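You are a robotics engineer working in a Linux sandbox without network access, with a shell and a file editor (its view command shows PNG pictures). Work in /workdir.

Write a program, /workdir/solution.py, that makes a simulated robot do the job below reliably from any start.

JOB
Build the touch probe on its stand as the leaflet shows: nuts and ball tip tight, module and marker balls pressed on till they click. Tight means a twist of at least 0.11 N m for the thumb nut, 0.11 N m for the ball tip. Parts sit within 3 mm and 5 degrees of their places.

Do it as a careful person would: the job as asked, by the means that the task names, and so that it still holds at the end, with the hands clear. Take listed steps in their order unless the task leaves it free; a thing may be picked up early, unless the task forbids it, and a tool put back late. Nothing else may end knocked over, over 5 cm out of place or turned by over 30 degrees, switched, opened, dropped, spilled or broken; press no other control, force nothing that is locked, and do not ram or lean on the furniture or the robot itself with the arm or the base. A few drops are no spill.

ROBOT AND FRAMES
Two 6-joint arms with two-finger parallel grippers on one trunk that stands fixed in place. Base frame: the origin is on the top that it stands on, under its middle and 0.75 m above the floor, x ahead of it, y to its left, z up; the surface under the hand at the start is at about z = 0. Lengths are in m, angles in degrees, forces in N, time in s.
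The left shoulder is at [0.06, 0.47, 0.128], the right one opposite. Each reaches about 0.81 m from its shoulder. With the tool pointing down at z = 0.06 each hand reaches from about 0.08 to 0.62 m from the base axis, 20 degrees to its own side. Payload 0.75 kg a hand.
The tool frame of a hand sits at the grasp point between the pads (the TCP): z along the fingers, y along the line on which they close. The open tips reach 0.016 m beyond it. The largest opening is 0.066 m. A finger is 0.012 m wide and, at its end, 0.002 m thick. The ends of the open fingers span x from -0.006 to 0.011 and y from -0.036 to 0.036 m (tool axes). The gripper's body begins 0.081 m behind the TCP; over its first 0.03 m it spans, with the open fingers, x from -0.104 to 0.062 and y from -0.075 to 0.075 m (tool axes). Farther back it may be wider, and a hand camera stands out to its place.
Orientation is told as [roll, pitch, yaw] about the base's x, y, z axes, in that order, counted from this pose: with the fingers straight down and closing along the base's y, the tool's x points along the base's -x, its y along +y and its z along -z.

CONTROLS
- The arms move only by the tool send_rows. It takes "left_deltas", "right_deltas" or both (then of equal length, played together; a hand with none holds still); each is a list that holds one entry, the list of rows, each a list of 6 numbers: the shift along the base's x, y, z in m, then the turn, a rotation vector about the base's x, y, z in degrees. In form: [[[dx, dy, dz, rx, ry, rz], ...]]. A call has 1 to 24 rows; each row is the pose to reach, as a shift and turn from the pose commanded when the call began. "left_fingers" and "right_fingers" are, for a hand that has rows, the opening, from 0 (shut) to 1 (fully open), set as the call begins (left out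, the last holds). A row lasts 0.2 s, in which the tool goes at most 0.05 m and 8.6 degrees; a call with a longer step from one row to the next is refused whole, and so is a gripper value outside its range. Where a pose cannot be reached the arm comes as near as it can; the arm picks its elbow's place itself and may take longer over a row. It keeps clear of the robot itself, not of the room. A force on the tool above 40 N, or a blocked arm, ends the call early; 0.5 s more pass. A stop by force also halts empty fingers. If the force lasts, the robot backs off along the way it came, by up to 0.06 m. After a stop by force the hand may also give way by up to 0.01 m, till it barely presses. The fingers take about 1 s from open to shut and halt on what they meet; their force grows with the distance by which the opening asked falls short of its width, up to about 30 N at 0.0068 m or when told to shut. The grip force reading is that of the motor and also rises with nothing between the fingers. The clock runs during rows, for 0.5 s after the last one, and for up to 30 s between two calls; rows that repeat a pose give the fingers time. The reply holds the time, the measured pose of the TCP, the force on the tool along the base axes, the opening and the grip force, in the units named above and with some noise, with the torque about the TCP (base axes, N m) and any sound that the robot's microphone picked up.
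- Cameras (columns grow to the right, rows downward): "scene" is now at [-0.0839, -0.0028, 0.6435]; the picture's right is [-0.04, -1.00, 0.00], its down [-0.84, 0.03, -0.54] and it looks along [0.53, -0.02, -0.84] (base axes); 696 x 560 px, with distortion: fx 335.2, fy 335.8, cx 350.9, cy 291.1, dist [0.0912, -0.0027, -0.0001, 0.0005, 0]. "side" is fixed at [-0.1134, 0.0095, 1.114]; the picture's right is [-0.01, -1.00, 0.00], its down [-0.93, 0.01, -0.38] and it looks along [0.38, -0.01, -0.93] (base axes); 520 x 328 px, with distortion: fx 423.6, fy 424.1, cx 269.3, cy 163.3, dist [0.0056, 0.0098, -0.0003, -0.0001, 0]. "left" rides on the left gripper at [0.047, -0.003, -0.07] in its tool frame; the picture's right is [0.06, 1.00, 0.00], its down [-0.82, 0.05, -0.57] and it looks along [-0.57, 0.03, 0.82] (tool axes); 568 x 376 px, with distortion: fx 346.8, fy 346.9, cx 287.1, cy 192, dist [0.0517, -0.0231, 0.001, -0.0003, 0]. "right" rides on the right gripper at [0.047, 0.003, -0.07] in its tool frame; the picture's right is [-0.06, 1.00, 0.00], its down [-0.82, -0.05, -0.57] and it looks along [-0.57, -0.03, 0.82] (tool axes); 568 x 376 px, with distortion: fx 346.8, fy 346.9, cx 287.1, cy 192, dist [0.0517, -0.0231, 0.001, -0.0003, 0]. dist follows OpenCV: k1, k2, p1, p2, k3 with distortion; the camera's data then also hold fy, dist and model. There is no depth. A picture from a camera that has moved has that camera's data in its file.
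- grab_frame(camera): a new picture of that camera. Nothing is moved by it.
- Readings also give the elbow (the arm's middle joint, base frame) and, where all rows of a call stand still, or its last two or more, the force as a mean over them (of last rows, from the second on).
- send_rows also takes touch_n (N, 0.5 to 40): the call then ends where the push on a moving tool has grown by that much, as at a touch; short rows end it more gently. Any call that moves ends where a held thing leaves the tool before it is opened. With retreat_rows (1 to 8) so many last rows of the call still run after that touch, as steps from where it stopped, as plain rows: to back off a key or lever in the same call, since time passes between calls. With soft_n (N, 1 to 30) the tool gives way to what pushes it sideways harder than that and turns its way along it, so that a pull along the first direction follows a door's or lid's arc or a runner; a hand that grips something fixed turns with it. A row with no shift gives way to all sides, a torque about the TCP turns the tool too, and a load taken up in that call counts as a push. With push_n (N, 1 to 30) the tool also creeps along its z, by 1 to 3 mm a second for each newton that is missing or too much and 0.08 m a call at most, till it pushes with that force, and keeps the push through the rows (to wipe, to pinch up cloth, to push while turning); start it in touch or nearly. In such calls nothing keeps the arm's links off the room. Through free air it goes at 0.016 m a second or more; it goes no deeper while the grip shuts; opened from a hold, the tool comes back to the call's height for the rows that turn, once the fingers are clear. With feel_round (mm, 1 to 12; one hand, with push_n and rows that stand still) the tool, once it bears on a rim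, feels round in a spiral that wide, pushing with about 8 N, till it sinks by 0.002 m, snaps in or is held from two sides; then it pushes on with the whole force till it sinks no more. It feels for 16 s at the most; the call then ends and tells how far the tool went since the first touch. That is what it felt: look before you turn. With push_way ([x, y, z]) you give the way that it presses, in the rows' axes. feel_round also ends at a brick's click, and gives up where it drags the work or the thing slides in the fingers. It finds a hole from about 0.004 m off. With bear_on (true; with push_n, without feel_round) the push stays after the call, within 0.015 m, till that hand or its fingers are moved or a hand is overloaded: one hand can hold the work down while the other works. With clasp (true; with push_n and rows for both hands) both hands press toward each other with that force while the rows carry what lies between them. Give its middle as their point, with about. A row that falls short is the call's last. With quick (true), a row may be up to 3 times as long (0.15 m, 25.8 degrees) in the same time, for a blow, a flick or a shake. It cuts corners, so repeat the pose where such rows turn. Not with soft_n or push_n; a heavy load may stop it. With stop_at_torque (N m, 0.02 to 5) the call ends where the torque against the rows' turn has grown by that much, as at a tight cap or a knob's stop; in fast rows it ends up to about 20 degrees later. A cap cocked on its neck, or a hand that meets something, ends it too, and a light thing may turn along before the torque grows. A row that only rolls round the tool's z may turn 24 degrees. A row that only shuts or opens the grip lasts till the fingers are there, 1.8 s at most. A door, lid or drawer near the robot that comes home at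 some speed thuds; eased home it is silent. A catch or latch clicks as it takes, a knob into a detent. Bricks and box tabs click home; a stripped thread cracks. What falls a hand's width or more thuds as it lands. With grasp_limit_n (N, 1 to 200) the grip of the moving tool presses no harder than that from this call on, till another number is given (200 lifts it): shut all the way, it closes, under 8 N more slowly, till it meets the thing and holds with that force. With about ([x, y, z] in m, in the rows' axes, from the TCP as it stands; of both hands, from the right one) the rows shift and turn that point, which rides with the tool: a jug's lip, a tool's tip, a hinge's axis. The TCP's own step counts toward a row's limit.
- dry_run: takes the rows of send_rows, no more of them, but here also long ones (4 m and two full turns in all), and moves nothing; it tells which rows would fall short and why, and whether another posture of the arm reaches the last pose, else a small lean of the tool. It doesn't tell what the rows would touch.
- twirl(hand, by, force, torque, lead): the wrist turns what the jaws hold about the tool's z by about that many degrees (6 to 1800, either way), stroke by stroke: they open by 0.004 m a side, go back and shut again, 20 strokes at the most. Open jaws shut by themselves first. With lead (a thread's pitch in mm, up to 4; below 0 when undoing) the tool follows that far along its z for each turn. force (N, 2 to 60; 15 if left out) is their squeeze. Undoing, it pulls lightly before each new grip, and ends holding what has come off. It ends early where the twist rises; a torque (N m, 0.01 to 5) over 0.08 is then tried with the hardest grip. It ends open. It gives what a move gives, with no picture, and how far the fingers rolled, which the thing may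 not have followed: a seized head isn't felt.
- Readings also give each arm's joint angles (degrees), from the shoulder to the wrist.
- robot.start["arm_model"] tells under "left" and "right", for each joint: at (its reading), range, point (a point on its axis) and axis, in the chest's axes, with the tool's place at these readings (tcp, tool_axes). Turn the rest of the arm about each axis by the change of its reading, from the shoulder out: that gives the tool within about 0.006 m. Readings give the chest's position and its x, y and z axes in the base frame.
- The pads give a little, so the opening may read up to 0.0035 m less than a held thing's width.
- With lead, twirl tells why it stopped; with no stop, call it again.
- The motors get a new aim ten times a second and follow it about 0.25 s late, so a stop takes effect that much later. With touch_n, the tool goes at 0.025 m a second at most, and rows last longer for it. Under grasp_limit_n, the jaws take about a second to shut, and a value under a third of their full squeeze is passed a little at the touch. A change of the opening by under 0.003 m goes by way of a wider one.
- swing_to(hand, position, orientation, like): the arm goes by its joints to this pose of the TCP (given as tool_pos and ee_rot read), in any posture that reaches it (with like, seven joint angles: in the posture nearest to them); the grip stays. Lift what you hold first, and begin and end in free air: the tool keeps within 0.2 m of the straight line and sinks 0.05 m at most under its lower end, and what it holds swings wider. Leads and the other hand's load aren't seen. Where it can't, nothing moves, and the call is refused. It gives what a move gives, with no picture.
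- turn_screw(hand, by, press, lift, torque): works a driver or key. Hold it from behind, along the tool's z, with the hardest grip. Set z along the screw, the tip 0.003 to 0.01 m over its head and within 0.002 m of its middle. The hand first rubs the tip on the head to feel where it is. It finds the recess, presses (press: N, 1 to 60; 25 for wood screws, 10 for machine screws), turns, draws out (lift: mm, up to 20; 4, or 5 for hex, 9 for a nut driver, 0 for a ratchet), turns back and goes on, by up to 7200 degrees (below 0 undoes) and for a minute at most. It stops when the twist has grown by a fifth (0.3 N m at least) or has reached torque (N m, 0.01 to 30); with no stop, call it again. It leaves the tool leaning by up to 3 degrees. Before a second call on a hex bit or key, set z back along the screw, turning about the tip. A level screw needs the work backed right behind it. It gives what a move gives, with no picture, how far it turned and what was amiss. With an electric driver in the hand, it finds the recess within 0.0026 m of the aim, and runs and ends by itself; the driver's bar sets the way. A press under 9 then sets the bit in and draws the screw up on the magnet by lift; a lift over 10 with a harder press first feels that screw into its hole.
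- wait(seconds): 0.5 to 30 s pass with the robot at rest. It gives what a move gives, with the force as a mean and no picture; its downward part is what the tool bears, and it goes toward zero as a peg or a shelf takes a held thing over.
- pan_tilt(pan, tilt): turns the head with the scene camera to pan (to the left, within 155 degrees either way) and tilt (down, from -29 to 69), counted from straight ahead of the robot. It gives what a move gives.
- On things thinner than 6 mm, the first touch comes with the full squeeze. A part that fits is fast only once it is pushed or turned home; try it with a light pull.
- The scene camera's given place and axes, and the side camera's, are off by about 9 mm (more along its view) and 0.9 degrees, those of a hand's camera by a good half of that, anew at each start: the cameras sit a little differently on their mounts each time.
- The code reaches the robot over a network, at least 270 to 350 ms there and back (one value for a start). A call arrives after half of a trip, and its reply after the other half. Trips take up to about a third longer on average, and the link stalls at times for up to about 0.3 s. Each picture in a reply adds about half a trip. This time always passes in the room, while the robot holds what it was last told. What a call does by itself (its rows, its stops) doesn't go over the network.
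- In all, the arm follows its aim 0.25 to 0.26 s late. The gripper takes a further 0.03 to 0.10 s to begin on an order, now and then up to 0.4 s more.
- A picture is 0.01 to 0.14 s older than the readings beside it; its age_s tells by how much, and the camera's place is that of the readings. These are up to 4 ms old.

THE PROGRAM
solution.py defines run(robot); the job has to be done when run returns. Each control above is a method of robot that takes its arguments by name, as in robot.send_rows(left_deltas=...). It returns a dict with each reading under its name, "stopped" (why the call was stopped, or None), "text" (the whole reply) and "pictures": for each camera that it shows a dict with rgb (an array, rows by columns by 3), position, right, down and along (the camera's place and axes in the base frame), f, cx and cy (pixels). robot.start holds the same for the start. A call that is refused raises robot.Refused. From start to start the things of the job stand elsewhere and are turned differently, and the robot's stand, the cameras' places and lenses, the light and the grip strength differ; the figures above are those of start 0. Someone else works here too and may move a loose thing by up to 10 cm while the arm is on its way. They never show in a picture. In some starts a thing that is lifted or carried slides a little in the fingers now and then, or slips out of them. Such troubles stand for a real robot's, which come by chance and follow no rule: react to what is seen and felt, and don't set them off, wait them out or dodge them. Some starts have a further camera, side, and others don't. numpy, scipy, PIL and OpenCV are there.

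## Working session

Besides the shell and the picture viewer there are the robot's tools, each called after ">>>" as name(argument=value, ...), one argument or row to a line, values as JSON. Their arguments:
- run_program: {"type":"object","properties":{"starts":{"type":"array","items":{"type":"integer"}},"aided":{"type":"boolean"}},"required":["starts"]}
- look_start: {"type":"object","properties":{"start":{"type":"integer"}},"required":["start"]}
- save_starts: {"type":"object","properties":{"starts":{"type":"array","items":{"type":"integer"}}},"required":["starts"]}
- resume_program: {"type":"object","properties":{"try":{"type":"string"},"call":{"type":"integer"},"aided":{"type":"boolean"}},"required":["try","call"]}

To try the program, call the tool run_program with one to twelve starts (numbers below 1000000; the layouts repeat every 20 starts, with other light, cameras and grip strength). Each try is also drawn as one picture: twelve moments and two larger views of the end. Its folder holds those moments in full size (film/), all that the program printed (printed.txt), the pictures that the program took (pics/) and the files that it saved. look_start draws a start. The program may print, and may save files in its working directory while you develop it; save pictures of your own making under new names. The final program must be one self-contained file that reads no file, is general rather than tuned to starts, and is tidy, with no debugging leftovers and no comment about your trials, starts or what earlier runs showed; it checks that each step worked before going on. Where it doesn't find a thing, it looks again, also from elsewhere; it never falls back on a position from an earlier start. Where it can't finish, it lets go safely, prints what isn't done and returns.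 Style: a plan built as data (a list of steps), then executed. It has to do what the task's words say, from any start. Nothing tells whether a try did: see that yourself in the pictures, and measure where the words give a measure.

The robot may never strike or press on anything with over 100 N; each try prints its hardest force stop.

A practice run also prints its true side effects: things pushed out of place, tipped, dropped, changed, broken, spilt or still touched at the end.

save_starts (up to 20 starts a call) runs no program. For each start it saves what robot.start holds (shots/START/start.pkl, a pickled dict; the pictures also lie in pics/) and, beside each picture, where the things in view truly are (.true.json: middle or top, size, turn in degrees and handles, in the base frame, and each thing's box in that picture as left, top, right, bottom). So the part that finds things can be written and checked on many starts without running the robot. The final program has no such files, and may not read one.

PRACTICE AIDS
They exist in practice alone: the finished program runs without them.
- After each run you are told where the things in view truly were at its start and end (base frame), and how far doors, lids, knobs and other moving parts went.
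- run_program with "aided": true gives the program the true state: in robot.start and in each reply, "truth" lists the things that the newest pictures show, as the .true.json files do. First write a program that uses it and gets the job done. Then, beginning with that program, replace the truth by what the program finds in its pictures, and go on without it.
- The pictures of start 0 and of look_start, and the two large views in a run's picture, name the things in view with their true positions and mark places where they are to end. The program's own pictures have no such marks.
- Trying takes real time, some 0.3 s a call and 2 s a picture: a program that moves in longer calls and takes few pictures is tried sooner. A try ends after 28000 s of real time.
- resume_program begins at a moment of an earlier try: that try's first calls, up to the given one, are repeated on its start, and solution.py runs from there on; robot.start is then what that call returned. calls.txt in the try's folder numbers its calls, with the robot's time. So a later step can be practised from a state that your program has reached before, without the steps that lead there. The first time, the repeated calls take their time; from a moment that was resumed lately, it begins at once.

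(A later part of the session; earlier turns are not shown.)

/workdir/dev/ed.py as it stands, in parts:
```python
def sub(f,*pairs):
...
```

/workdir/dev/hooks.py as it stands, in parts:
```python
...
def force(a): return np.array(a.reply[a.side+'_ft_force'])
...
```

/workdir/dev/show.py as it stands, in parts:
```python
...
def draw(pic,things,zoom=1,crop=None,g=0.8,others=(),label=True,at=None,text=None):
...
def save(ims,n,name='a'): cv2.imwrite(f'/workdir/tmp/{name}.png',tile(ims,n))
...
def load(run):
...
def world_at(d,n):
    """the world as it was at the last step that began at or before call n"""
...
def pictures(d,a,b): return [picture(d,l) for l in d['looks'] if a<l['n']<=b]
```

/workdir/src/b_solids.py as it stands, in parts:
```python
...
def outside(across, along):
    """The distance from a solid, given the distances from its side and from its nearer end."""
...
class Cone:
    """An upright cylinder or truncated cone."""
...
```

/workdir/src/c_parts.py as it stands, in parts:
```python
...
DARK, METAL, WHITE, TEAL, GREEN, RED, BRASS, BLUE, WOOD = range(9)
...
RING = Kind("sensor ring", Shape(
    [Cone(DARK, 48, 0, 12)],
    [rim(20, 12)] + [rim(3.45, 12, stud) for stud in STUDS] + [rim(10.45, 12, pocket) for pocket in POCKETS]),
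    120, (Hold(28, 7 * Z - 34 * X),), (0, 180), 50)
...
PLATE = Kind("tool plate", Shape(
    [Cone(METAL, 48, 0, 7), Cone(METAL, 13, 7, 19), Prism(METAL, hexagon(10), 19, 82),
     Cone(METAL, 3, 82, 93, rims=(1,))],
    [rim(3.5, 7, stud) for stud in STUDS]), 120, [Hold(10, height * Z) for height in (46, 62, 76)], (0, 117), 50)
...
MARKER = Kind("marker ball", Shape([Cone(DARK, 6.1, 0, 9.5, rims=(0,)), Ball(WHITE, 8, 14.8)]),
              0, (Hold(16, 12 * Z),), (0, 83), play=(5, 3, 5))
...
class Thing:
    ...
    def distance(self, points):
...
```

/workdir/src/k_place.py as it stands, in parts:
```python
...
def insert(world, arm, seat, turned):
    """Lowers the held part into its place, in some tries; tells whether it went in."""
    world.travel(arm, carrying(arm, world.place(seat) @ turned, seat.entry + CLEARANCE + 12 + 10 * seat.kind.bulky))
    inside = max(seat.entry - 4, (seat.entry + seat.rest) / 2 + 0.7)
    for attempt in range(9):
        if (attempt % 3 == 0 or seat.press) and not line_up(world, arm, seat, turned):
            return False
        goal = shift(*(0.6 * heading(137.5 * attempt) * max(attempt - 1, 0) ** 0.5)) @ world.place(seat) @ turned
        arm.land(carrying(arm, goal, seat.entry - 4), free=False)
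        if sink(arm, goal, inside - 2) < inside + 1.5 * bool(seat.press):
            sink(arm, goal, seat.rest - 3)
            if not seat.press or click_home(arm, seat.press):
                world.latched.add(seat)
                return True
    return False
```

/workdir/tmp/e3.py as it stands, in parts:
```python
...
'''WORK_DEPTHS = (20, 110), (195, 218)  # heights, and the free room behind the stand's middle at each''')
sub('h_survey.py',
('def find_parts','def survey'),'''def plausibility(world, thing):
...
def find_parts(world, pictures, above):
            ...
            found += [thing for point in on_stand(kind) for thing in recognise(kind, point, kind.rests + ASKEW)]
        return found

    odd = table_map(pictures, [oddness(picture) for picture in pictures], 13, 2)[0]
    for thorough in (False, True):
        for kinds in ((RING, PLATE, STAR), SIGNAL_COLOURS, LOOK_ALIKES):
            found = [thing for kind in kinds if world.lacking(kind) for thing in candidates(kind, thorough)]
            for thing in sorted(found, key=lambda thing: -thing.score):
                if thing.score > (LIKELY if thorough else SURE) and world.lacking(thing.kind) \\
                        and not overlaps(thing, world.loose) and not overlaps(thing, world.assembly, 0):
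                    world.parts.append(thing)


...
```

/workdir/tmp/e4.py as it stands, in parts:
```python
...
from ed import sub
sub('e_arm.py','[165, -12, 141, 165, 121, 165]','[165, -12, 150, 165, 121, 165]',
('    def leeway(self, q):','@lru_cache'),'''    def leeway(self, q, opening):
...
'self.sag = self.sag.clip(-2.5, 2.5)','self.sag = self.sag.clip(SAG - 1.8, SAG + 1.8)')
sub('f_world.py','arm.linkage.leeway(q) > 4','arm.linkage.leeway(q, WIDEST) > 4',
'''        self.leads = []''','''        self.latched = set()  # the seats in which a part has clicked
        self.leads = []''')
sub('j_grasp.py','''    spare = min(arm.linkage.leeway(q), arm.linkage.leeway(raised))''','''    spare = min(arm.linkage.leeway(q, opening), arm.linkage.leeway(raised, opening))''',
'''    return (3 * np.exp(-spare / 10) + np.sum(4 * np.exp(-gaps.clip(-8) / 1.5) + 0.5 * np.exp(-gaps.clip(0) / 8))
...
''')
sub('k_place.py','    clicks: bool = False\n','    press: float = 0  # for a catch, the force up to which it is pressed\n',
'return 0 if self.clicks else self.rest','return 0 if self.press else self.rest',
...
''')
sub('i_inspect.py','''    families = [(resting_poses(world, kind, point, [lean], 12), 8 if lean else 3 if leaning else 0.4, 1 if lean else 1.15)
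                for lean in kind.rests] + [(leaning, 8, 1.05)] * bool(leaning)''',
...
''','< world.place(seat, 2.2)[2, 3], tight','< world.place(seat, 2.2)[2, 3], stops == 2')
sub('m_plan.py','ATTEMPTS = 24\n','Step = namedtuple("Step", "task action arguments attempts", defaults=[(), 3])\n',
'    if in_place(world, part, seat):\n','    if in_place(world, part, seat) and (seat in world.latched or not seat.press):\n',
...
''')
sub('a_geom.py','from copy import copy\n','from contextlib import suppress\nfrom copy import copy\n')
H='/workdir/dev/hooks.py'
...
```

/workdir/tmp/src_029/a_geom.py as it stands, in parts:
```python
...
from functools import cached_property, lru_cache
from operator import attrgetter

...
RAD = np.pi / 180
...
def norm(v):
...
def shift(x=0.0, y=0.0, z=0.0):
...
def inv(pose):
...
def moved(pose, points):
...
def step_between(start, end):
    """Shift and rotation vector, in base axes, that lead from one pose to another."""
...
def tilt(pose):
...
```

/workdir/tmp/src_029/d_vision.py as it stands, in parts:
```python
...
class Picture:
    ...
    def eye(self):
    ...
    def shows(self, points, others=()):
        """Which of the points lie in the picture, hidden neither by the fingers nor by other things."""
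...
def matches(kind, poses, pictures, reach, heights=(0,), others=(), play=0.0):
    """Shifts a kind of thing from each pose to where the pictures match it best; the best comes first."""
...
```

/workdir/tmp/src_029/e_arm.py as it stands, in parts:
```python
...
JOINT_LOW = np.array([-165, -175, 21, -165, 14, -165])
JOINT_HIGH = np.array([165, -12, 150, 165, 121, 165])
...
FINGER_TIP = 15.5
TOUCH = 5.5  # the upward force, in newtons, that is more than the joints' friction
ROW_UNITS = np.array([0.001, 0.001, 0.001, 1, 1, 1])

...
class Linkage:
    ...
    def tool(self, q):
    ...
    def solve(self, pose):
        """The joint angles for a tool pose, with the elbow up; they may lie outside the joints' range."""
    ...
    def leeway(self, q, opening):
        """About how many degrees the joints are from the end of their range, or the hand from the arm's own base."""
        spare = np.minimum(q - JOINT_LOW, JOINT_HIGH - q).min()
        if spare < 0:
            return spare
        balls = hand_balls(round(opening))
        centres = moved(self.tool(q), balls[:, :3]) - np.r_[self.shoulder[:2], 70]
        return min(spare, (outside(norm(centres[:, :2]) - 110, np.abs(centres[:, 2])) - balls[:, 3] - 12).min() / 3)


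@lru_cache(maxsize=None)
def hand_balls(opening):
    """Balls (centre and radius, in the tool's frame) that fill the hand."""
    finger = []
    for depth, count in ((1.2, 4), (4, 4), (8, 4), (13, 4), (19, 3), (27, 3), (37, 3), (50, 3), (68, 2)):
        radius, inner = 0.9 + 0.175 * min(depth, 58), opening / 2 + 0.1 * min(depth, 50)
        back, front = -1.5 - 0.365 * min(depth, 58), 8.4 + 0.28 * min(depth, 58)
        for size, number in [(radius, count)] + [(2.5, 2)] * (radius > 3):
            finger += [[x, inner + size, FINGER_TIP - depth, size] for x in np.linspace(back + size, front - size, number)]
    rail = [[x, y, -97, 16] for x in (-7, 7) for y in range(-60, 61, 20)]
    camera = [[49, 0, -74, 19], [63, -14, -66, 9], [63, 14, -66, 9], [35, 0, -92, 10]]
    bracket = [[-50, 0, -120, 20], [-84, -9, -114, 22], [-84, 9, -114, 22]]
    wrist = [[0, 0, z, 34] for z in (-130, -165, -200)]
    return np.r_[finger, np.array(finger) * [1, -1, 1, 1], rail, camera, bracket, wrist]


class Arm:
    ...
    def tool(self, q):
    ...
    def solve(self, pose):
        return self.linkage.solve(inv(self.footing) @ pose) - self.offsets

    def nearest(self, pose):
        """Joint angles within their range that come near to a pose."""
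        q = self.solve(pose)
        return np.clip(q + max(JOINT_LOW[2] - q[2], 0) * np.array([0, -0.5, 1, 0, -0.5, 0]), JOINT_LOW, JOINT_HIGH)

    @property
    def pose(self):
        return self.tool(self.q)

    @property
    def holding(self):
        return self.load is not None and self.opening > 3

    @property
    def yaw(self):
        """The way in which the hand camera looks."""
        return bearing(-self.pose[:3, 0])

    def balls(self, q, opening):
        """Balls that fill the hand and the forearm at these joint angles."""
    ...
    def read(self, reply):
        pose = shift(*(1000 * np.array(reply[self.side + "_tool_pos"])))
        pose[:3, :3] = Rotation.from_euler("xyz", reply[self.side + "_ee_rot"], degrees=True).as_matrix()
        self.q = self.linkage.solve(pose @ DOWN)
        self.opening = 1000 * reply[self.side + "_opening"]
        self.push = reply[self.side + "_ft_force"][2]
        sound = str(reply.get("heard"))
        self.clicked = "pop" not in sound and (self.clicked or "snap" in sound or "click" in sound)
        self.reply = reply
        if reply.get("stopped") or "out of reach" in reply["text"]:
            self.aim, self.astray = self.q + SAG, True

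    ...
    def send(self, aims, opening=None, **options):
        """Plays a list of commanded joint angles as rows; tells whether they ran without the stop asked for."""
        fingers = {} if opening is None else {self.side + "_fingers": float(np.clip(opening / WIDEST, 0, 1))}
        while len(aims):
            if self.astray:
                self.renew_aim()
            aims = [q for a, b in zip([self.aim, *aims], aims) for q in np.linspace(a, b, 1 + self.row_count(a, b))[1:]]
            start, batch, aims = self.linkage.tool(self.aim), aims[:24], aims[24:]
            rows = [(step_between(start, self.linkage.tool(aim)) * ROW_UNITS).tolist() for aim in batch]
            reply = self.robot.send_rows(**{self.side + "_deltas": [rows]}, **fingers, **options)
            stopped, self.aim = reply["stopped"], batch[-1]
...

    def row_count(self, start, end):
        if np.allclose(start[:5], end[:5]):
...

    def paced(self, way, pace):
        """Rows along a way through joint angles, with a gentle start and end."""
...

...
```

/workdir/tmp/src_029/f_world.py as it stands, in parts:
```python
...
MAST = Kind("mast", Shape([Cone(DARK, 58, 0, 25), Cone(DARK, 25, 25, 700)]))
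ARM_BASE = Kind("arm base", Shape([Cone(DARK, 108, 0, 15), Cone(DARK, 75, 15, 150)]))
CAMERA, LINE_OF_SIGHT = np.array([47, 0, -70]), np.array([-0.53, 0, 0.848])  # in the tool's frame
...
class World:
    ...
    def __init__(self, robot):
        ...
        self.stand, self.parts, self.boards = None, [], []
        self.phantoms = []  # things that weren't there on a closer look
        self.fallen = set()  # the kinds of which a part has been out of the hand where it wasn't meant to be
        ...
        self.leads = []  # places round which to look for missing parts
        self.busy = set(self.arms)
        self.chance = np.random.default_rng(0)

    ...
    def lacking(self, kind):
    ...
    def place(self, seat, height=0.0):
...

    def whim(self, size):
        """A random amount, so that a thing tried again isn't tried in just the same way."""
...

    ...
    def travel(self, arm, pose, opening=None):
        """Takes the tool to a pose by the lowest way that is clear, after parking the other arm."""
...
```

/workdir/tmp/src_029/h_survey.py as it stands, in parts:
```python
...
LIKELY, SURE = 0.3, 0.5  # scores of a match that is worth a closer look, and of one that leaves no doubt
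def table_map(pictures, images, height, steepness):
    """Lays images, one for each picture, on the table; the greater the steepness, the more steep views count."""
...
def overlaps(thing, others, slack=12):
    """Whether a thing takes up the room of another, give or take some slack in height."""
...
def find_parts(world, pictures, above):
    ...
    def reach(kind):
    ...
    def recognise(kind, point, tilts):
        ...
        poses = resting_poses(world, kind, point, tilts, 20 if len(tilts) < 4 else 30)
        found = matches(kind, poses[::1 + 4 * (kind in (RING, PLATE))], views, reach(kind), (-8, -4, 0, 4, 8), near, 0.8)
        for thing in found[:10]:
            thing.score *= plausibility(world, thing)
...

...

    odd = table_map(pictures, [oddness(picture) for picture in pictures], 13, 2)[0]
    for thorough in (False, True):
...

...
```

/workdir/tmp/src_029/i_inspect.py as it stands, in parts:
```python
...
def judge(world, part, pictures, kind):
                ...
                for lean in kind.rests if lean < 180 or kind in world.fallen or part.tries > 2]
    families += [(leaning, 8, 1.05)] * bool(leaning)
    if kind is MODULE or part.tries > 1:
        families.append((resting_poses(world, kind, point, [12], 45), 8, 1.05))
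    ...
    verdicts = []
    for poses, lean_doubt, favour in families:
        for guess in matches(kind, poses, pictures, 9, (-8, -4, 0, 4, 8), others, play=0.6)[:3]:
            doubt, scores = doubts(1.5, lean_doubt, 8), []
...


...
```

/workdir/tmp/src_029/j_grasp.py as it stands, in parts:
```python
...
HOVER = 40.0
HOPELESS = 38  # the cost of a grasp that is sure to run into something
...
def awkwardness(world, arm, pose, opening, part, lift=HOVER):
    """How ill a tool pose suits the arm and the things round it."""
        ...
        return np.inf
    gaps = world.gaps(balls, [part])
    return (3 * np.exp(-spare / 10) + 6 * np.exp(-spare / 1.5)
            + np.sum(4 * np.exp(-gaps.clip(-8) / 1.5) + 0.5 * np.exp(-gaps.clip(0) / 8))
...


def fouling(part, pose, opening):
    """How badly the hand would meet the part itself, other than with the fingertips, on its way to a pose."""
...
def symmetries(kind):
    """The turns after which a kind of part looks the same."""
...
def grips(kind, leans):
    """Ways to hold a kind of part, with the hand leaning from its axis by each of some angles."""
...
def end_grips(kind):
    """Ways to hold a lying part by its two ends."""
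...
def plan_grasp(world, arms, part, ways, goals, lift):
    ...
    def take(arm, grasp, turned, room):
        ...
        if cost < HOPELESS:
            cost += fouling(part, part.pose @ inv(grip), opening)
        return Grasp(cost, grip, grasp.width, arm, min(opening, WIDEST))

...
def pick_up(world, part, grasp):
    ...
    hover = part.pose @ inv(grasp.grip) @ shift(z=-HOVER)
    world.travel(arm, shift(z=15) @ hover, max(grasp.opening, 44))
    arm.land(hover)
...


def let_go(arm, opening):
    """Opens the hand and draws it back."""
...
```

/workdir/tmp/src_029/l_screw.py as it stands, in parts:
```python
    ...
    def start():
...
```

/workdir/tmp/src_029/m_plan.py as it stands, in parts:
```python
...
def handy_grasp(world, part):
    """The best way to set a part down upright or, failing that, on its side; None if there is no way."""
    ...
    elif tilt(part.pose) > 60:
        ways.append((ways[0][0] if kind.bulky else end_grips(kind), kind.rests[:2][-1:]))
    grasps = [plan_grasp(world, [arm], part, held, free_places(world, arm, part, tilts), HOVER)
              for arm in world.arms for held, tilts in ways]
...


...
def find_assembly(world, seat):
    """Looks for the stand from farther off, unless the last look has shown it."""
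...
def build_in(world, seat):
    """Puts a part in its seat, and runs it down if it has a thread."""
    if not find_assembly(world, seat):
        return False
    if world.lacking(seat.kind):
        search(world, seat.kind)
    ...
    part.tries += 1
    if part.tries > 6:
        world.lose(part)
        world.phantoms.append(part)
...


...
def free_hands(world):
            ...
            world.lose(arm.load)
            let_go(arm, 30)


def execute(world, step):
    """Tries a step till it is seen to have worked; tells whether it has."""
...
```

```bash
cd /workdir && cat tmp/t79.py; cat dev/show.py; cat dev/resume.py; cat dev/sum.py; ls runs | tail -20
```

```text
import sys; sys.path.insert(0,'dev')
from show import *
d=load('026_start79'); w=world_at(d,265); w.parts=w.assembly
for kind in [KINDS[k] for k in KINDS if k.split()[-1] in sys.argv[1:]]:
 for tl in kind.rests[1:3]:
  for at in ((431,8),(470,-250),(170,0),(215,-440)):
    row=[]; t=time.time(); P=resting_poses(w,kind,np.array([*at,0.]),[tl],60); k=max(len(P)//6,1)
    for i in range(min(6,len(P))):
        p=Thing(kind,P[i*k+i%k]); w.parts=w.assembly+[p]
        g=handy_grasp(w,p); row.append("-" if g is None else f"{g.cost:.0f}"+(f"{g.arm.side[0]}{180-tilt(g.grip):.0f}/t{tilt(g.goal):.0f}" if g.arm else ''))
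    print(kind.name[-6:],tl,at,' '.join(row),f'{(time.time()-t)/len(row):.1f}s',flush=True)
import sys,pickle,json,time,glob,os; sys.path.insert(0,'/workdir/src'); sys.path.insert(0,'/workdir/dev')
os.environ['OMP_NUM_THREADS']=os.environ['OPENBLAS_NUM_THREADS']='1'
exec("from "+sorted(glob.glob("/workdir/src/*.py"))[-1].split("/")[-1][:-3]+" import *")
from util import gam,tile
np.set_printoptions(precision=2,suppress=True,linewidth=220)
def draw(pic,things,zoom=1,crop=None,g=0.8,others=(),label=True,at=None,text=None):
    im=cv2.resize(gam(pic.rgb[:,:,::-1],g),None,fx=zoom,fy=zoom,interpolation=cv2.INTER_CUBIC)
    for t in things:
        tr=pic.trace(t,others)
        for u,w in zip(tr.pixels,tr.weights): cv2.circle(im,tuple(int(v) for v in np.round(((u+0.5)*zoom-0.5)*16)),9 if zoom>1 else 2,(255,0,255) if w>.45 else (255,255,0),-1,cv2.LINE_AA,4)
        if label and not crop and len(tr.pixels): cv2.putText(im,f'{t.kind.name.split()[-1]} {t.score:.2f}',tuple(int(v) for v in tr.pixels.max(0)*zoom),0,0.38,(0,0,255),1,cv2.LINE_AA)
    if crop:
        c=pic.pixels(things[0].middle if at is None else at)*zoom
        im=cv2.getRectSubPix(im,(crop,crop),(float(np.clip(round(c[0]),0,im.shape[1]-1))+.5,float(np.clip(round(c[1]),0,im.shape[0]-1))+.5))
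    if text: cv2.putText(im,text,(3,12),0,0.42,(0,255,255),1,cv2.LINE_AA)
    return im
def save(ims,n,name='a'): cv2.imwrite(f'/workdir/tmp/{name}.png',tile(ims,n))
KINDS={k.name:k for k in list(globals().values()) if isinstance(k,Kind)}
class FakeRobot: pass
def load(run):
    d=pickle.load(open(glob.glob(f'/workdir/runs/{run}')[-1]+'/data.pkl','rb'))
    r=FakeRobot(); r.start=dict(d['start']); r.start['pictures']=pickle.load(open('/workdir/shots/0/start.pkl','rb'))['pictures']
    w=World(r)
    for a,s in zip(w.arms,d['world']['arms']):
        for k in ('offsets','mount','given_mount','footing'): setattr(a,k,s[k])
    w.parts=[Thing(KINDS[n],p,s,b) for n,p,s,b in d['world']['parts']]; w.stand=(w.parts+[None])[0]
    d['w']=w; d['looks']=[l for l in d['log'] if l['what']=='look']
    return d
def picture(d,l,recal=True):
    a=[a for a in d['w'].arms if a.side==l['side']][0]
    p=Picture(dict(rgb=cv2.imdecode(l['png'],1),f=l['focal'][0],fy=l['focal'][1],cx=l['centre'][0],cy=l['centre'][1],dist=l['lens']),a.tool(l['q'])@a.mount if recal else l['pose'])
    p.tool=a.tool(l['q']) if recal else l['tool']
    p.cover_fingers(p.tool,l['opening']); p.arm=a; p.q=l['q']; p.n=l['n']; p.opening=l['opening']
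    if not a.casts:
        a.casts=[None]; a.casts=[picture(d,m).cast for m in d['looks'] if m['side']==l['side'] and m['n']<140][:15]
    if a.casts and a.casts[0] is not None: p.cast=np.median(a.casts,0)
    return p
def survey_pictures(d):
    n={l['n'] for l in d['log'] if l['what']=='call' and 'survey' in l['by']}
    return [picture(d,l) for l in d['looks'] if l['n'] in n or l['by']=='main'][:34]
def world_at(d,n):
    """the world as it was at the last step that began at or before call n"""
    w=d['w']; K=dict(KINDS,**{k.name:k for k in PEGS}); s=[l for l in d['log'] if l['what']=='step' and l['n']<=n][-1]['world']
    w.parts=[Thing(K[k],p,sc,None if b is None else PLAN[min(max(b,2),len(PLAN)-2)].arguments[0]) for k,p,sc,b in s['parts']]; w.stand=w.parts[0]
    w.boards=[Thing(K[k],p) for k,p in s['boards']]; w.fixtures=w.fixtures[:3]+[Thing(K[k],p) for k,p in s['extra']]
    return w
def pictures(d,a,b): return [picture(d,l) for l in d['looks'] if a<l['n']<=b]
"""python dev/resume.py RUN N|end [dev/m_x.py] : builds a solution that goes on from that step's snapshot"""
import sys,pickle,base64,zlib,subprocess,numpy as np
d=pickle.load(open(f'/workdir/runs/{sys.argv[1]}/data.pkl','rb'))
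steps=[l for l in d['log'] if l['what']=='step']
if sys.argv[2]=='end': s=dict(world=d['world'],i=steps[-1]['i'],n=max(l['n'] or 0 for l in d['log']))
else: s=[l for l in steps if l['n']<=int(sys.argv[2])][-1]
start=dict(d['start0'] if 'start0' in d else d['start'])
start['pictures']={k:dict(v,rgb=np.zeros((4,4,3),np.uint8)) for k,v in pickle.load(open('/workdir/shots/0/start.pkl','rb'))['pictures'].items()}
blob=base64.b64encode(zlib.compress(pickle.dumps((s,start)))).decode()
open('/workdir/tmp/m_resume.py','w').write(f'''
import base64,zlib
def go_on(w,i): print('left',[s.task for s in itertools.dropwhile(lambda s:execute(w,s),PLAN[i:])][:1])
def main(robot):
    s,start=pickle.loads(zlib.decompress(base64.b64decode("{blob}")))
    STATE['n']=STATE['n0']=s['n']; STATE['start']=start
    go_on(restore(robot,s['world'],start),s['i'])
''')
subprocess.run(['python','/workdir/build.py','/workdir/tmp/m_resume.py',*sys.argv[3:]]); print('resume at call',s['n'],'step',s['i'])
"""one line per step: python dev/sum.py RUN... [-k kind] [-t (troubled steps only)]"""
import sys,re,glob
args=sys.argv[1:]; kind=None; trouble='-t' in args; args=[a for a in args if a!='-t']
if '-k' in args: i=args.index('-k'); kind=args[i+1]; args=args[:i]+args[i+2:]
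num=lambda s:[float(x) for x in re.findall(r'-?\d+\.?\d*(?:e[-+]\d+)?',s)]
for run in sorted(sum([glob.glob('/workdir/runs/'+a+'*') for a in args],[])):
    rows=[]; last=None; plan=''
    if not glob.glob(run+'/notes.txt'): continue
    for l in open(run+'/notes.txt'):
        w=l.split()
        if len(w)<2 or not w[0].isdigit(): continue
        if w[1]=='====':
            if w[3]!=last: rows.append([f"{run.split('start')[-1]}:{w[0]} {w[-1]}{'*' if w[4]=='tighten' else ''}"])
            else: rows[-1].append(f'|{w[0]}')
            last=w[3]; continue
        if not rows: continue
        r=rows[-1]
        if w[1]=='plan_grasp': plan=f"{w[5][0].upper()}{w[9]}/c{w[4]}" if len(w)>5 else 'inf'
        elif w[1]=='judge':
            t,s=num(l.split('tilt')[1])[:2]
            if t>4 or s<.45: r.append(f'j{t:.0f}/{s}')
        elif w[1]=='pick_up': r.append(plan+('' if w[2]=='True' else ' NOPICK'))
        elif w[1]=='sight_load':
            v=num(l)[1:]
            if v[0]<.4 or abs(v[1])>2 or abs(v[3])>2 or abs(v[5])>3: r.append(f'(f{v[0]} x{v[1]:.0f} z{v[3]:.0f} r{v[5]:.0f})')
        elif w[1]=='sight_assembly':
            v=num(l)[1:]
            if v[0]<.45 or max(map(abs,v[1:3]))>2.5: r.append(f'(A{v[0]} {v[1]:.0f},{v[2]:.0f})')
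        elif w[1]=='sink':
            if not(r[-1]==w[5]): r.append(w[5])
        elif w[1]=='click_home': r.append('click' if w[2]=='True' else 'noclick')
        elif w[1]=='insert': r.append('in' if w[2]=='True' else 'FAIL')
        elif w[1]=='seated': r.append(f'[{w[2]}/{w[3]}]')
        elif w[1] in('set_down','look_around','survey'): r.append(w[1])
        elif w[1]=='!': r.append(' '.join(w[2:])[:6 if 'stride' in l else 90])
    for r in rows:
        s=' '.join(r)
        if (kind is None or kind in r[0]) and (not trouble or re.search(r'\||\(|noclick|!',s)): print(s[:int(1500)])
026_start68
026_start70
026_start71
026_start73
026_start75
026_start76
026_start79
027_start80
027_start81
027_start85
027_start88
027_start92
027_start99
028_start0
029_start101
029_start103
029_start105
029_start108
029_start113
029_start115
```

```bash
cd /workdir && cat > tmp/t90.py <<'EOF'
import pickle,glob,numpy as np,collections
F=collections.defaultdict(list)
for f in sorted(glob.glob('runs/029_*/data.pkl')):
    d=pickle.load(open(f,'rb')); last=None
    for l in d['log']:
        if l['what']=='call' and l['name']=='send_rows':
            last=l; side='left' if 'left_deltas' in l['k'] else 'right'; fo=np.array(l['r'][side+'_ft_force'])
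            if 'fly' in l['by']: F['fly'].append((np.linalg.norm(fo),f[14:17],l['n']))
        if l['what']=='land' and l['free']:
            F[l['by']].append((np.linalg.norm(fo),f[14:17],l['n']))
for k,v in F.items():
    a=np.array([x[0] for x in v]); print(k,len(a),np.percentile(a,[50,90,99]).round(1),[(round(x[0],1),)+x[1:] for x in sorted(v)[-7:]])
EOF
python tmp/t90.py
```

```text
fly 1603 [ 4.5  8.3 10.7] [(np.float64(11.7), '108', 35), (np.float64(11.7), '103', 154), (np.float64(11.8), '108', 827), (np.float64(12.0), '101', 18), (np.float64(12.3), '115', 690), (np.float64(12.3), '103', 190), (np.float64(12.7), '101', 366)]
pick_up 284 [ 2.1  2.9 14.5] [(np.float64(9.9), '101', 960), (np.float64(10.3), '115', 696), (np.float64(11.0), '113', 899), (np.float64(12.7), '115', 1045), (np.float64(22.9), '113', 873), (np.float64(28.1), '113', 901), (np.float64(32.2), '115', 1047)]
<genexpr> 213 [ 2.2 11.7 31.8] [(np.float64(29.3), '113', 903), (np.float64(30.1), '113', 905), (np.float64(30.1), '113', 904), (np.float64(31.5), '113', 918), (np.float64(31.8), '115', 129), (np.float64(32.4), '115', 117), (np.float64(35.3), '115', 131)]
line_up 312 [2.2 4.3 8.5] [(np.float64(7.6), '103', 329), (np.float64(7.9), '103', 944), (np.float64(8.3), '115', 243), (np.float64(8.5), '108', 248), (np.float64(8.9), '115', 1254), (np.float64(9.2), '108', 437), (np.float64(9.8), '103', 954)]
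set_down 58 [1.9 2.8 6.3] [(np.float64(2.8), '105', 501), (np.float64(2.8), '103', 1078), (np.float64(2.9), '115', 290), (np.float64(2.9), '113', 185), (np.float64(3.4), '115', 907), (np.float64(3.4), '105', 420), (np.float64(10.1), '115', 1037)]
screw 102 [2.3 3.5 5.8] [(np.float64(4.3), '101', 477), (np.float64(4.5), '115', 806), (np.float64(5.2), '101', 1005), (np.float64(5.4), '115', 605), (np.float64(5.7), '101', 1002), (np.float64(5.8), '113', 410), (np.float64(6.2), '103', 518)]
```

```bash
cd /workdir && cat > tmp/t91.py <<'EOF'
import pickle,glob,numpy as np,collections
np.set_printoptions(precision=1,suppress=True,linewidth=200)
for f in sorted(glob.glob('runs/029_*/data.pkl')):
    d=pickle.load(open(f,'rb')); row=[]
    for l in d['log']:
        if l['what']=='call' and l['name']=='send_rows':
            side='left' if 'left_deltas' in l['k'] else 'right'; fo=np.array(l['r'][side+'_ft_force'])
        if l['what']=='land' and l['by'] in('pick_up','<genexpr>'): row.append((l['n'],fo,l['miss']))
        if l['what']=='note' and l['text'].startswith('plan_grasp'): plan=l['text']
        if l['what']=='note' and l['text'].startswith(('pick_up','====')) and row:
            if max(np.linalg.norm(r[1]) for r in row)>6:
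                print(f[14:17],row[0][0],plan[11:],'|',l['text'][:30]); print('    ',' '.join(f"F{np.linalg.norm(r[1]):.0f}{r[2]}" for r in row))
            row=[]
EOF
python tmp/t91.py
```

```text
101 367 bush cost 7.3 right open 30 lean 0 | pick_up True opening 15.0 grip
     F6[-0.6 -2.2 -3.1] F3[0.9 0.8 1.6] F2[-0.3  0.   0.4]
101 424 bush cost 8.8 right open 30 lean 20 | pick_up True opening 15.0 grip
     F2[ 3.8 -0.8  2.5] F2[-0.3  0.4  0.8] F6[-0.1  0.  -0.6]
101 960 tip cost 18.1 right open 36 lean 30 | pick_up True opening 20.5 grip
     F10[ 1.6 -4.3  8.7] F6[ 0.5 -2.4 -1.9] F8[-0.9  0.9 -2.1] F5[-2.5  5.6 -2.2] F3[-2.3  3.3 -2. ] F2[-0.1  1.8 -1.7]
108 339 bush cost 7.9 left open 30 lean 10 | pick_up True opening 14.4 grip
     F7[-0.2  2.3 -1.4] F1[ 0.3 -1.7  1.6] F2[ 0.2 -0.7  0.8]
108 541 nut cost 6.2 left open 34 lean 20 | pick_up True opening 18.0 grip
     F2[-0.5 -0.1 -3.3] F8[-1.8  1.1 -4.2] F1[ 0.3 -2.9  3.2] F1[-0.8  1.5 -1.7] F2[ 0.5 -0.2  1.4]
108 689 nut cost 14.7 right open 29.0 lean 90 | pick_up True opening 18.5 grip
     F1[-0.1 -0.5 -0.5] F2[-0.7 -0.  -0.6] F5[0.8 0.  2.2] F9[-0.9 -1.3  2.1] F8[ 1.7 -0.4  2.1] F13[-1.9 -0.1  1.7]
113 871 nut cost 5.5 left open 34 lean 10 | ==== step 13 build_in thumb nu
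     F2[2.5 0.  0.8] F23[ 0.4 -0.5 13.5]
113 899 nut cost 5.3 left open 34 lean 0 | pick_up False opening 33.4 
     F11[ 0.4  1.9 -3.5] F28[ 0.8  2.3 13.3] F28[8.8 3.  6.8] F29[8.8 3.5 5. ] F30[8.  2.8 5.2] F30[7.9 2.3 4.9]
113 913 nut cost 5.3 left open 34 lean 0 | pick_up False opening 35.7 
     F2[-15.7  -8.3 -21.3] F7[-12.7  -4.2   3.5] F22[-11.9  -4.4   8.8] F25[-10.8  -3.7   8.9] F31[-10.   -2.3   8.6] F24[-10.4  -3.8  -4.9]
113 927 nut cost 5.2 left open 34 lean 0 | pick_up False opening 33.4 
     F3[19.2  4.4 -9.9] F4[0.1 0.4 0.7] F10[4.5 3.2 4.3] F13[5.5 3.3 1.7] F15[4.2 2.5 4.3] F17[4.6 2.2 3.8]
113 941 nut cost 5.2 left open 34 lean 0 | pick_up False opening 33.6 
     F3[-7.  -4.5 -8.7] F5[-0.7 -0.1  2.7] F11[3.5 2.3 5.8] F14[5.5 3.5 2.1] F16[4.3 2.2 6.1] F18[4.7 2.6 4.3]
113 955 nut cost 5.2 left open 34 lean 0 | pick_up False opening 33.4 
     F1[-8.  -4.7 -7.6] F4[1.7 0.2 0.7] F12[5.3 3.2 4.2] F13[4.9 2.1 6.3] F17[4.9 2.4 4.6] F19[4.3 2.3 5.6]
115 113 module cost inf | ==== step 2 build_in amplifier
     F2[-1.2 -0.9  0.4] F3[0.4 0.4 0. ] F4[ 1.  -3.   1.4] F32[-1.  -0.8  3. ]
115 125 module cost inf | pick_up True opening 24.9 grip
     F2[ 0.1  1.4 -2.1] F1[-0.2  0.7 -0.9] F6[ 0.7 -2.8  1. ] F32[-0.5 -1.   3. ] F5[ 1.4 -2.7  0.1] F35[-1.7 -0.4  2.6]
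115 696 nut cost 13.7 right open 34 lean 20 | pick_up True opening 18.6 grip
     F10[2.8 0.6 6.2] F1[-2.3 -1.5 -7.9] F2[-0.8  0.5 -2. ] F1[-0.8  0.1 -2.4] F2[ 0.1  0.2 -1.6]
115 1045 ball cost 8.8 right open 36.8 lean 90 | ==== step 21 build_in marker b
     F13[4.  3.4 5.5] F32[10.5 10.4 23.2]
```

```bash
cd /workdir && cat > tmp/t92.py <<'EOF'
import sys; sys.path.insert(0,'dev')
from show import *
for spec in sys.argv[1:]:
    run,a,b=spec.split(':'); d=load(run); w=world_at(d,int(a))
    for l in d['log']:
        if l['what']=='call' and int(a)<=l['n']<=int(b) and l['name']=='send_rows':
            arm=w.arms['right_deltas' in l['k']]; arm.read(l['r']); B=arm.balls(arm.q,arm.opening); H=hand_balls(round(arm.opening))
            out=[]
            g=B[:,2]-B[:,3]; 
            for name,g in [('table',g)]+[(t.kind.name,t.distance(B[:,:3])-B[:,3]) for t in w.fixtures+w.boards+w.parts]:
                for sel in (np.r_[H[:,2]>-20,[False]*3],np.r_[H[:,2]<=-20,[True]*3]):
                    i=np.flatnonzero(sel)[g[sel].argmin()]
                    if g[i]<22: out.append(f"{name[-6:]} {g[i]:.0f}@{H[i].round(0) if i<len(H) else 'fore'}")
            print(l['n'],'F',l['r'][arm.side+'_ft_force'],'M',l['r'][arm.side+'_moment'],'p',arm.pose[:3,3].round(0),'z',arm.pose[:3,2],'q',arm.q.round(0),out[:8])
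EOF
python tmp/t92.py 029_start115:114:118 029_start115:129:132
```

```text
115 F [-0.3, -1.0, 2.4] M [0.09, -0.01, 0.1] p [200. 338.  34.] z [ 0.47  0.21 -0.86] q [ -77.  -92.  142.   43.   53. -127.] ['table 17@[ 8. 21. 14.  1.]', 'module 6@[  8. -21.  14.   1.]']
116 F [-0.2, -3.3, 2.9] M [0.29, 0.16, 0.26] p [200. 335.  21.] z [ 0.47  0.2  -0.86] q [ -78.  -89.  142.   46.   50. -130.] ['table 3@[ 8. 21. 14.  1.]', 'module 4@[-1. 21. 14.  1.]', 'module 13@[  2.  31. -22.   7.]']
117 F [-8.3, -1.8, 31.3] M [1.8, 1.89, 1.03] p [199. 337.  22.] z [ 0.47  0.21 -0.86] q [ -78.  -89.  142.   45.   51. -128.] ['table 5@[  8. -21.  14.   1.]', 'module 7@[  8. -21.  14.   1.]', 'module 15@[  2.  31. -22.   7.]']
118 F [-3.9, -2.3, 12.8] M [0.71, 0.83, 0.42] p [198. 336.  23.] z [ 0.47  0.21 -0.86] q [ -78.  -90.  142.   44.   51. -128.] ['table 6@[  8. -21.  14.   1.]', 'module 7@[-1. 21. 14.  1.]', 'module 16@[  2.  31. -22.   7.]']
129 F [-9.6, -1.6, 30.3] M [1.68, 1.72, 0.95] p [199. 337.  23.] z [ 0.46  0.2  -0.86] q [ -77.  -90.  142.   44.   50. -128.] ['table 5@[  8. -21.  14.   1.]', 'module 7@[-1. 21. 14.  1.]', 'module 18@[  2.  31. -22.   7.]']
130 F [1.1, -3.4, 3.5] M [0.38, 0.24, 0.22] p [201. 336.  20.] z [ 0.46  0.2  -0.86] q [ -77.  -89.  142.   45.   49. -129.] ['table 2@[ 8. 21. 14.  1.]', 'module 4@[ 8. 21. 14.  1.]', 'module 15@[  2.  31. -22.   7.]']
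131 F [-10.6, -1.3, 33.6] M [1.89, 1.91, 1.11] p [198. 338.  22.] z [ 0.46  0.21 -0.87] q [ -77.  -90.  142.   44.   50. -128.] ['table 5@[  8. -21.  14.   1.]', 'module 7@[  8. -21.  14.   1.]', 'module 18@[  2. -31. -22.   7.]']
132 F [-12.8, -1.2, 29.8] M [1.65, 1.48, 0.9] p [198. 338.  22.] z [ 0.46  0.21 -0.87] q [ -77.  -90.  142.   44.   50. -127.] ['table 5@[  8. -14.  14.   1.]', 'module -1@[  5. -14.  14.   1.]', 'module 18@[  2. -24. -22.   7.]']
```

```bash
cd /workdir && cat > tmp/t93.py <<'EOF'
import sys; sys.path.insert(0,'dev')
from show import *
d=load('029_start115'); w=world_at(d,114); print(d['start']['arm_model']['left']['range'],d['start']['arm_model']['left']['at'])
for l in d['log']:
    if l['what']=='call' and l['n'] in (116,117,129,130,131,132):
        arm=w.arms[0]; arm.read(l['r']); L=arm.linkage
        J=np.array([step_between(L.tool(arm.q),L.tool(arm.q+e)) for e in 0.01*np.eye(6)])/(0.01*RAD)*[1e-3,1e-3,1e-3,RAD,RAD,RAD]
        print(l['n'],l['r']['left_joint angles'],arm.q,'torques',J@np.r_[l['r']['left_ft_force'],l['r']['left_moment']],'leeway',round(L.leeway(arm.q,arm.opening),1))
H=hand_balls(40); C=moved(L.tool(arm.q),H[:,:3])-np.r_[L.shoulder[:2],0]; r=norm(C[:,:2])-H[:,3]
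for i in np.argsort(r)[:6]: print(H[i],C[i].round(0),r[i].round(0))
import collections
M=collections.defaultdict(list)
for f in sorted(glob.glob('runs/02[679]_*/data.pkl')):
    dd=pickle.load(open(f,'rb'))
    for l in dd['log']:
        if l['what']=='call' and l['name']=='send_rows':
            arm=w.arms['right_deltas' in l['k']]; arm.read(l['r'])
            if arm.q[2]>136: M[int(arm.q[2])].append(norm(np.array(l['r'][arm.side+'_ft_force'])))
for k in sorted(M): print(k,len(M[k]),np.median(M[k]).round(1),np.max(M[k]).round(1))
EOF
python tmp/t93.py
```

```text
[[-175.0, 175.0], [-104.0, 70.0], [0.0, 0.0], [2.0, 178.0], [-175.0, 175.0], [-105.0, 126.0], [-175.0, 175.0]] [54.86, 31.96, 0.0, 45.03, 0.08, 103.96, 54.53]
116 [77.5, -10.0, 0.0, 153.4, -45.6, 49.6, 130.0] [ -77.57  -88.73  142.25   45.74   49.67 -130.19] torques [-0.25 -0.52 -1.47  0.11 -0.12 -0.04] leeway 3.2
117 [77.8, -10.4, 0.0, 153.3, -44.6, 50.7, 127.9] [ -77.72  -89.17  142.1    44.63   50.65 -127.95] torques [-0.45 -3.28 -3.14 -0.59  2.56  0.39] leeway 3.9
129 [77.1, -11.0, 0.0, 153.5, -44.2, 50.1, 127.6] [ -77.03  -89.71  142.22   44.27   50.08 -127.75] torques [-0.69 -3.22 -2.99 -0.69  2.35  0.34] leeway 3.9
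130 [76.6, -10.0, 0.0, 153.5, -45.0, 49.0, 129.4] [ -76.58  -88.81  142.2    45.11   49.01 -129.4 ] torques [-0.11 -0.57 -1.63  0.3  -0.02  0.05] leeway 3.2
131 [77.1, -10.9, 0.0, 153.4, -43.8, 50.2, 127.7] [ -77.08  -89.67  142.19   43.8    50.22 -127.67] torques [-0.62 -3.47 -3.07 -0.85  2.77  0.34] leeway 3.8
132 [77.1, -10.8, 0.0, 153.4, -43.7, 50.2, 127.3] [ -77.21  -89.62  142.21   43.8    50.22 -127.47] torques [-1.14 -3.08 -2.51 -1.    2.3   0.33] leeway 3.8
[  7.  60. -97.  16.] [  69. -107.  105.] 111.0
[ -7.  60. -97.  16.] [  80. -104.  113.] 115.0
[  7.  40. -97.  16.] [  75. -126.  105.] 131.0
[ -7.  40. -97.  16.] [  86. -123.  113.] 134.0
[ 13.59  36.05 -52.5   11.05] [  93. -124.   64.] 144.0
[   0.    0. -165.   34.] [  58. -174.  166.] 149.0
136 16 2.3 4.1
137 16 2.6 4.3
138 7 2.8 5.9
139 3 2.6 5.2
141 3 2.0 2.6
142 12 5.6 35.3
143 1 2.1 2.1
```

```bash
cd /workdir && cat >> tmp/t93.py <<'EOF'
EOF
cat > tmp/t94.py <<'EOF'
import sys; sys.path.insert(0,'dev')
from show import *
d=load('029_start115'); w=world_at(d,114)
l=[l for l in d['log'] if l['what']=='call' and l['n']==117][0]
arm=w.arms[0]; arm.read(l['r']); print(arm.offsets)
for p in ([7,75,-81],[-7,75,-81],[20,75,-81],[7,75,-110],[-104,0,-100]):
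    c=moved(arm.pose,p)-np.r_[arm.linkage.shoulder[:2],0]; print(p,c,norm(c[:2]))
P=pictures(d,30,113); S=arm.linkage.shoulder*[1,1,0]+[50,-50,50]
P=[p for p in P if p.shows(S[None])[0] and (S-p.eye)@p.pose[:3,2]>50]
print([p.n for p in P])
save([draw(p,[w.fixtures[1]],g=0.5) for p in P[:4]],2)
EOF
python tmp/t94.py
```

```text
[ 1.94 -0.31  0.24 -4.05  0.46 -0.21]
[7, 75, -81] [ 66.24 -83.08  89.62] 106.25173533922967
[-7, 75, -81] [ 77.37 -78.53  96.79] 110.23981876286129
[20, 75, -81] [ 55.9  -87.3   82.95] 103.66538433101051
[7, 75, -110] [ 52.69 -89.21 114.51] 103.60811719326293
[-104, 0, -100] [ 174.63 -120.19  161.59] 211.9953615133736
[87, 97, 99]
```

View /workdir/start0/pics/000_scene.png

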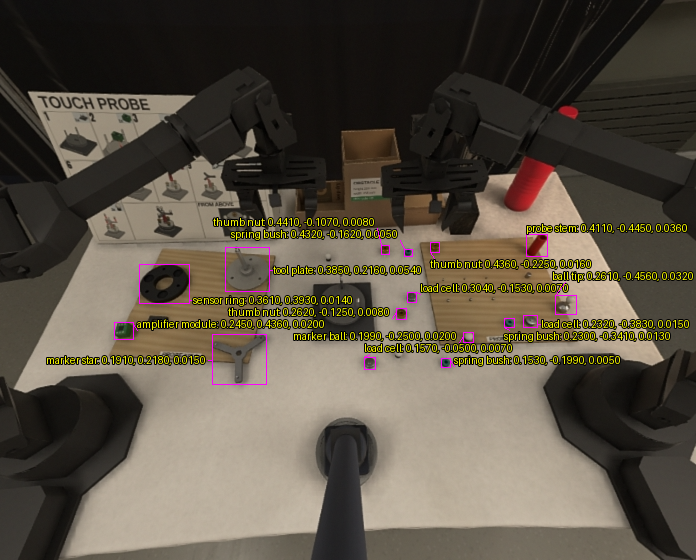

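```bash
cd /workdir && cat > tmp/e.py <<'EOF'
import sys; sys.path.insert(0,'dev')
from ed import sub
sub('e_arm.py',
'''TOUCH = 5.5  # the upward force, in newtons, that is more than the joints' friction
''','''TOUCH, BLOCKED = 5.5, 16  # forces, in newtons, that tell of a touch and of something in the way
''',
('''        """About how many degrees the joints''','''

@lru_cache'''),
'''        """About how many degrees the joints are from the end of their range, or the hand from the robot's body."""
        spare = np.minimum(q - JOINT_LOW, JOINT_HIGH - q).min()
        if spare < 0:
            return spare
        balls = hand_balls(round(opening))
        centres = moved(self.tool(q), balls[:, :3])
        from_base = outside(norm((centres - self.shoulder)[:, :2]) - 110, np.abs(centres[:, 2] - 70))
        from_mast = norm(centres[:, :2]) - 30
        return min(spare, (np.minimum(from_base, from_mast) - balls[:, 3] - 12).min() / 3)
''',
'''    camera = [[49''','''    rail += [[x, y, -87, 6] for x in (-15, 15) for y in (-69, 69)]
    camera = [[49''',
'''        self.push = reply[self.side + "_ft_force"][2]
''','''        self.force = np.array(reply[self.side + "_ft_force"])
''',
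'''    @property
    def yaw(self):''','''    @property
    def push(self):
        """The force with which the hand bears down."""
        return self.force[2]

    @property
    def yaw(self):''',
'''            aims = [q for a, b in zip([self.aim, *aims], aims) for q in np.linspace(a, b, 1 + self.row_count(a, b))[1:]]
''','''            aims = [row for start, end in zip([self.aim, *aims], aims) for row in self.rows_between(start, end)]
''',
('''    def row_count(''','''    def paced('''),
'''    def rows_between(self, start, end):
        """Splits a step into ones that a row may take."""
        if np.allclose(start[:5], end[:5]):
            count = 1 + int(abs(end[5] - start[5]) / 23)
        else:
            step = step_between(self.linkage.tool(start), self.linkage.tool(end))
            count = 1 + int(max(norm(step[:3]) / 45, max(norm(step[3:]), np.abs(end - start).max() / 2) / 8.2))
        stops = np.linspace(start, end, 1 + count)
        return [end] if count == 1 else [row for pair in zip(stops, stops[1:]) for row in self.rows_between(*pair)]

''',
'''        if self.astray:
            raise Mishap
        if free:''','''        if self.astray or (free and norm(self.force) > BLOCKED):
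            raise Mishap
        if free:''')
sub('f_world.py',
'Cone(DARK, 108, 0, 15), Cone(DARK, 75, 15, 150)','Cone(DARK, 107, 0, 82), Cone(DARK, 75, 82, 150)',
'''        self.phantoms = []''','''        self.seat = None  # the one that is being filled
        self.phantoms = []''',
'''        self.busy = set(self.arms)
''','''        self.tried = []  # the tool poses in which a hand has gone for a part
        self.busy = set(self.arms)
''',
'''    def whim(self, size):''','''    def in_seat(self, kind, point, within):
        """A list that holds the pose in which a part rests in the seat being filled, if that is near a point."""
        poses = [self.place(self.seat, self.seat.rest)] if self.seat and self.seat.kind is kind else []
        return [pose for pose in poses if norm((pose[:3, 3] - point)[:2]) < within]

    def whim(self, size):''')
sub('h_survey.py',
'''        found = matches(kind, poses[::1 + 4 * (kind in (RING, PLATE))], views, reach(kind), (-8, -4, 0, 4, 8), near, 0.8)
''','''        poses = poses[::1 + 4 * (kind in (RING, PLATE))] + world.in_seat(kind, point, 25)
        found = matches(kind, poses, views, reach(kind), (-8, -4, 0, 4, 8), near, 0.8)
''',
'''    odd = table_map(''','''    def has_room(thing):
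        seated = tilt(thing.pose) < 10 and world.in_seat(thing.kind, thing.middle, 6)
        return not overlaps(thing, world.loose) and (seated or not overlaps(thing, world.assembly, 0))

    odd = table_map(''',
''' and world.lacking(thing.kind) \\
                        and not overlaps(thing, world.loose) and not overlaps(thing, world.assembly, 0):''',
''' and world.lacking(thing.kind) and has_room(thing):''')
sub('i_inspect.py',
'''    families += [(leaning, 8, 1.05)] * bool(leaning)
''','''    families += [(leaning, 8, 1.05), (world.in_seat(kind, point, 15), 2, 1.2)]
''',
'''    for poses, lean_doubt, favour in families:
''','''    for poses, lean_doubt, favour in filter(itemgetter(0), families):
''')
sub('a_geom.py','import attrgetter','import attrgetter, itemgetter')
sub('j_grasp.py',
'''    gaps = world.gaps(balls, [part])
''','''    large = balls[balls[:, 3] > 7]
    approach = [large + np.r_[offset, 0] for offset in (-HOVER * pose[:3, 2], 25 * Z, 55 * Z, 90 * Z)]
    gaps = world.gaps(np.concatenate([balls, *approach]), [part])
''',
'''            cost += fouling(part, part.pose @ inv(grip), opening)
''','''            pose = part.pose @ inv(grip)
            cost += fouling(part, pose, opening) + 3 * sum(norm(step_between(pose, old)) < 15 for old in world.tried)
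            cost += HOPELESS * (arm.linkage.leeway(arm.solve(pose @ shift(z=-HOVER)), max(opening, 44)) < 0)
''',
'''    world.travel(arm, shift(z=15) @ hover''','''    world.tried.append(part.pose @ inv(grasp.grip))
    world.travel(arm, shift(z=15) @ hover''')
EOF
python tmp/e.py && cp -r src tmp/src_pre30 && timeout 500 python tmp/t79.py ball
```

```text
r ball 83 (431, 8) 10l90/t83 15l50/t0 10l50/t0 13l60/t12 17r50/t0 22r50/t0 1.2s
r ball 83 (470, -250) 31r60/t12 - 37r50/t0 19r50/t0 37r50/t0 - 1.2s
r ball 83 (170, 0) 9l90/t83 12l60/t12 11l50/t0 20l60/t12 12l60/t12 12l60/t12 1.4s
r ball 83 (215, -440) 15r40/t0 16r40/t0 24r50/t0 20r90/t83 19r90/t83 18r40/t0 1.4s
```

```bash
cd /workdir && cat > tmp/e.py <<'EOF'
import sys; sys.path.insert(0,'dev')
from ed import sub
sub('m_plan.py',
'''        ways.append((ways[0][0] if kind.bulky else end_grips(kind), kind.rests[:2][-1:]))
''','''        sideways = grips(kind, [side * lean for side in (-1, 1) for lean in (70, 90, 110)]) + end_grips(kind)
        ways.append((ways[0][0] if kind.bulky else sideways, kind.rests[1:2]))
''',
'''    if not find_assembly(world, seat):
        return False
    if world.lacking''','''    world.seat = seat
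    if not find_assembly(world, seat):
        return False
    if world.lacking''',
'''    if part.tries > 6:
''','''    if part.tries > (6 if part.score < SURE else 12):
''',
'''            let_go(arm, 30)
''','''            let_go(arm, 30)
        elif norm(arm.force) > BLOCKED or world.gaps(arm.balls(arm.q, arm.opening)).min() < 6:
            let_go(arm, arm.opening + 8)
''')
sub('k_place.py','(seat.entry + seat.rest) / 2 + 0.7)','(seat.entry + seat.rest) / 2 + 1)')
EOF
python tmp/e.py && timeout 500 python tmp/t79.py ball; python dev/sum.py 029_start108 -k ball | cut -c1-900
```

```text
r ball 83 (431, 8) 10l90/t83 15l50/t0 10l50/t0 13l60/t12 17r50/t0 22r50/t0 1.6s
r ball 83 (470, -250) 31r60/t12 37r90/t83 37r50/t0 19r50/t0 37r50/t0 37r90/t83 1.7s
r ball 83 (170, 0) 9l90/t83 12l60/t12 11l50/t0 20l60/t12 12l60/t12 12l60/t12 2.1s
r ball 83 (215, -440) 15r40/t0 16r40/t0 24r50/t0 20r90/t83 19r90/t83 18r40/t0 1.9s
108:1068 ball R0/c8.6 (f0.64 x-5 z-3 r-21) 0.6 set_down |1088 L0/c4.3 2.1 -0.3 click in [0.3/0.71]
108:1114 ball R20/c6.9 -1.0 click in [0.2/0.7]
108:1138 ball j82/0.58 |1142 j84/0.58 |1146 j81/0.59 |1150 j81/0.61 |1154 j79/0.58 |1158 j78/0.59 |1162 |1162 look_around |1170 j84/0.54 |1175 j81/0.58 |1179 j80/0.59 |1183 j78/0.59 |1187 j82/0.57 |1191 j79/0.56 |1195 |1195 look_around |1203 j81/0.37 R90/c16.7 NOPICK |1211 j77/0.31 |1216 look_around |1224 j29/0.24 |1229 look_around |1237 survey |1306 j39/0.32 |1310 look_around
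```

```bash
cd /workdir && cat > tmp/t95.py <<'EOF'
import sys; sys.path.insert(0,'dev')
from show import *
d=load('029_start108'); w=world_at(d,1146)
p=[p for p in w.loose if p.kind is MARKER][0]; print(p.middle,p.pose[:3,2],[b.distance(p.middle) for b in w.boards])
g=handy_grasp(w,p); print(g and (g.cost,g.arm.side,180-tilt(g.grip),tilt(g.goal)))
for arm in w.arms:
  for ways in (grips(MARKER,(-110,-90,-70,70,90,110)),):
    for gr in ways:
        c=min((awkwardness(w,arm,shift(z=max(-p.bottom,0))@p.pose@inv(gr.grip@t),16+r,p),r) for t in symmetries(MARKER) for r in (14,7)); print(arm.side,gr.cost,c)
d=load('026_start79'); w=world_at(d,265); print([t.distance(np.array([470,-250,8.])) for t in w.boards+w.fixtures],w.stand.middle)
EOF
python tmp/t95.py
```

```text
[ 234.98 -397.15    7.19] [-0.99  0.02  0.11] [np.float64(14.078852878703827), np.float64(641.7882450209217)]
(np.float64(17.231567284760704), 'right', np.float64(109.99999999999999), np.float64(83.0))
left 4.666666666666667 (inf, 7)
left 6.0 (inf, 7)
left 4.666666666666667 (inf, 7)
left 4.666666666666667 (inf, 7)
left 6.0 (inf, 7)
left 4.666666666666667 (inf, 7)
right 4.666666666666667 (np.float64(12.317059261755013), 7)
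right 6.0 (np.float64(4.60603517588113), 7)
right 4.666666666666667 (np.float64(10.839191251671071), 7)
right 4.666666666666667 (inf, 7)
right 6.0 (np.float64(4.165026058713378), 7)
right 4.666666666666667 (np.float64(2.9444769242884568), 7)
[np.float64(10.618114873746087), np.float64(467.8328710002707), np.float64(474.3532661682466), np.float64(721.4660584477798), np.float64(358.34289507845716), np.float64(124.11421380450992), np.float64(570.7381199188206)] [282.29   0.37  43.35]
```

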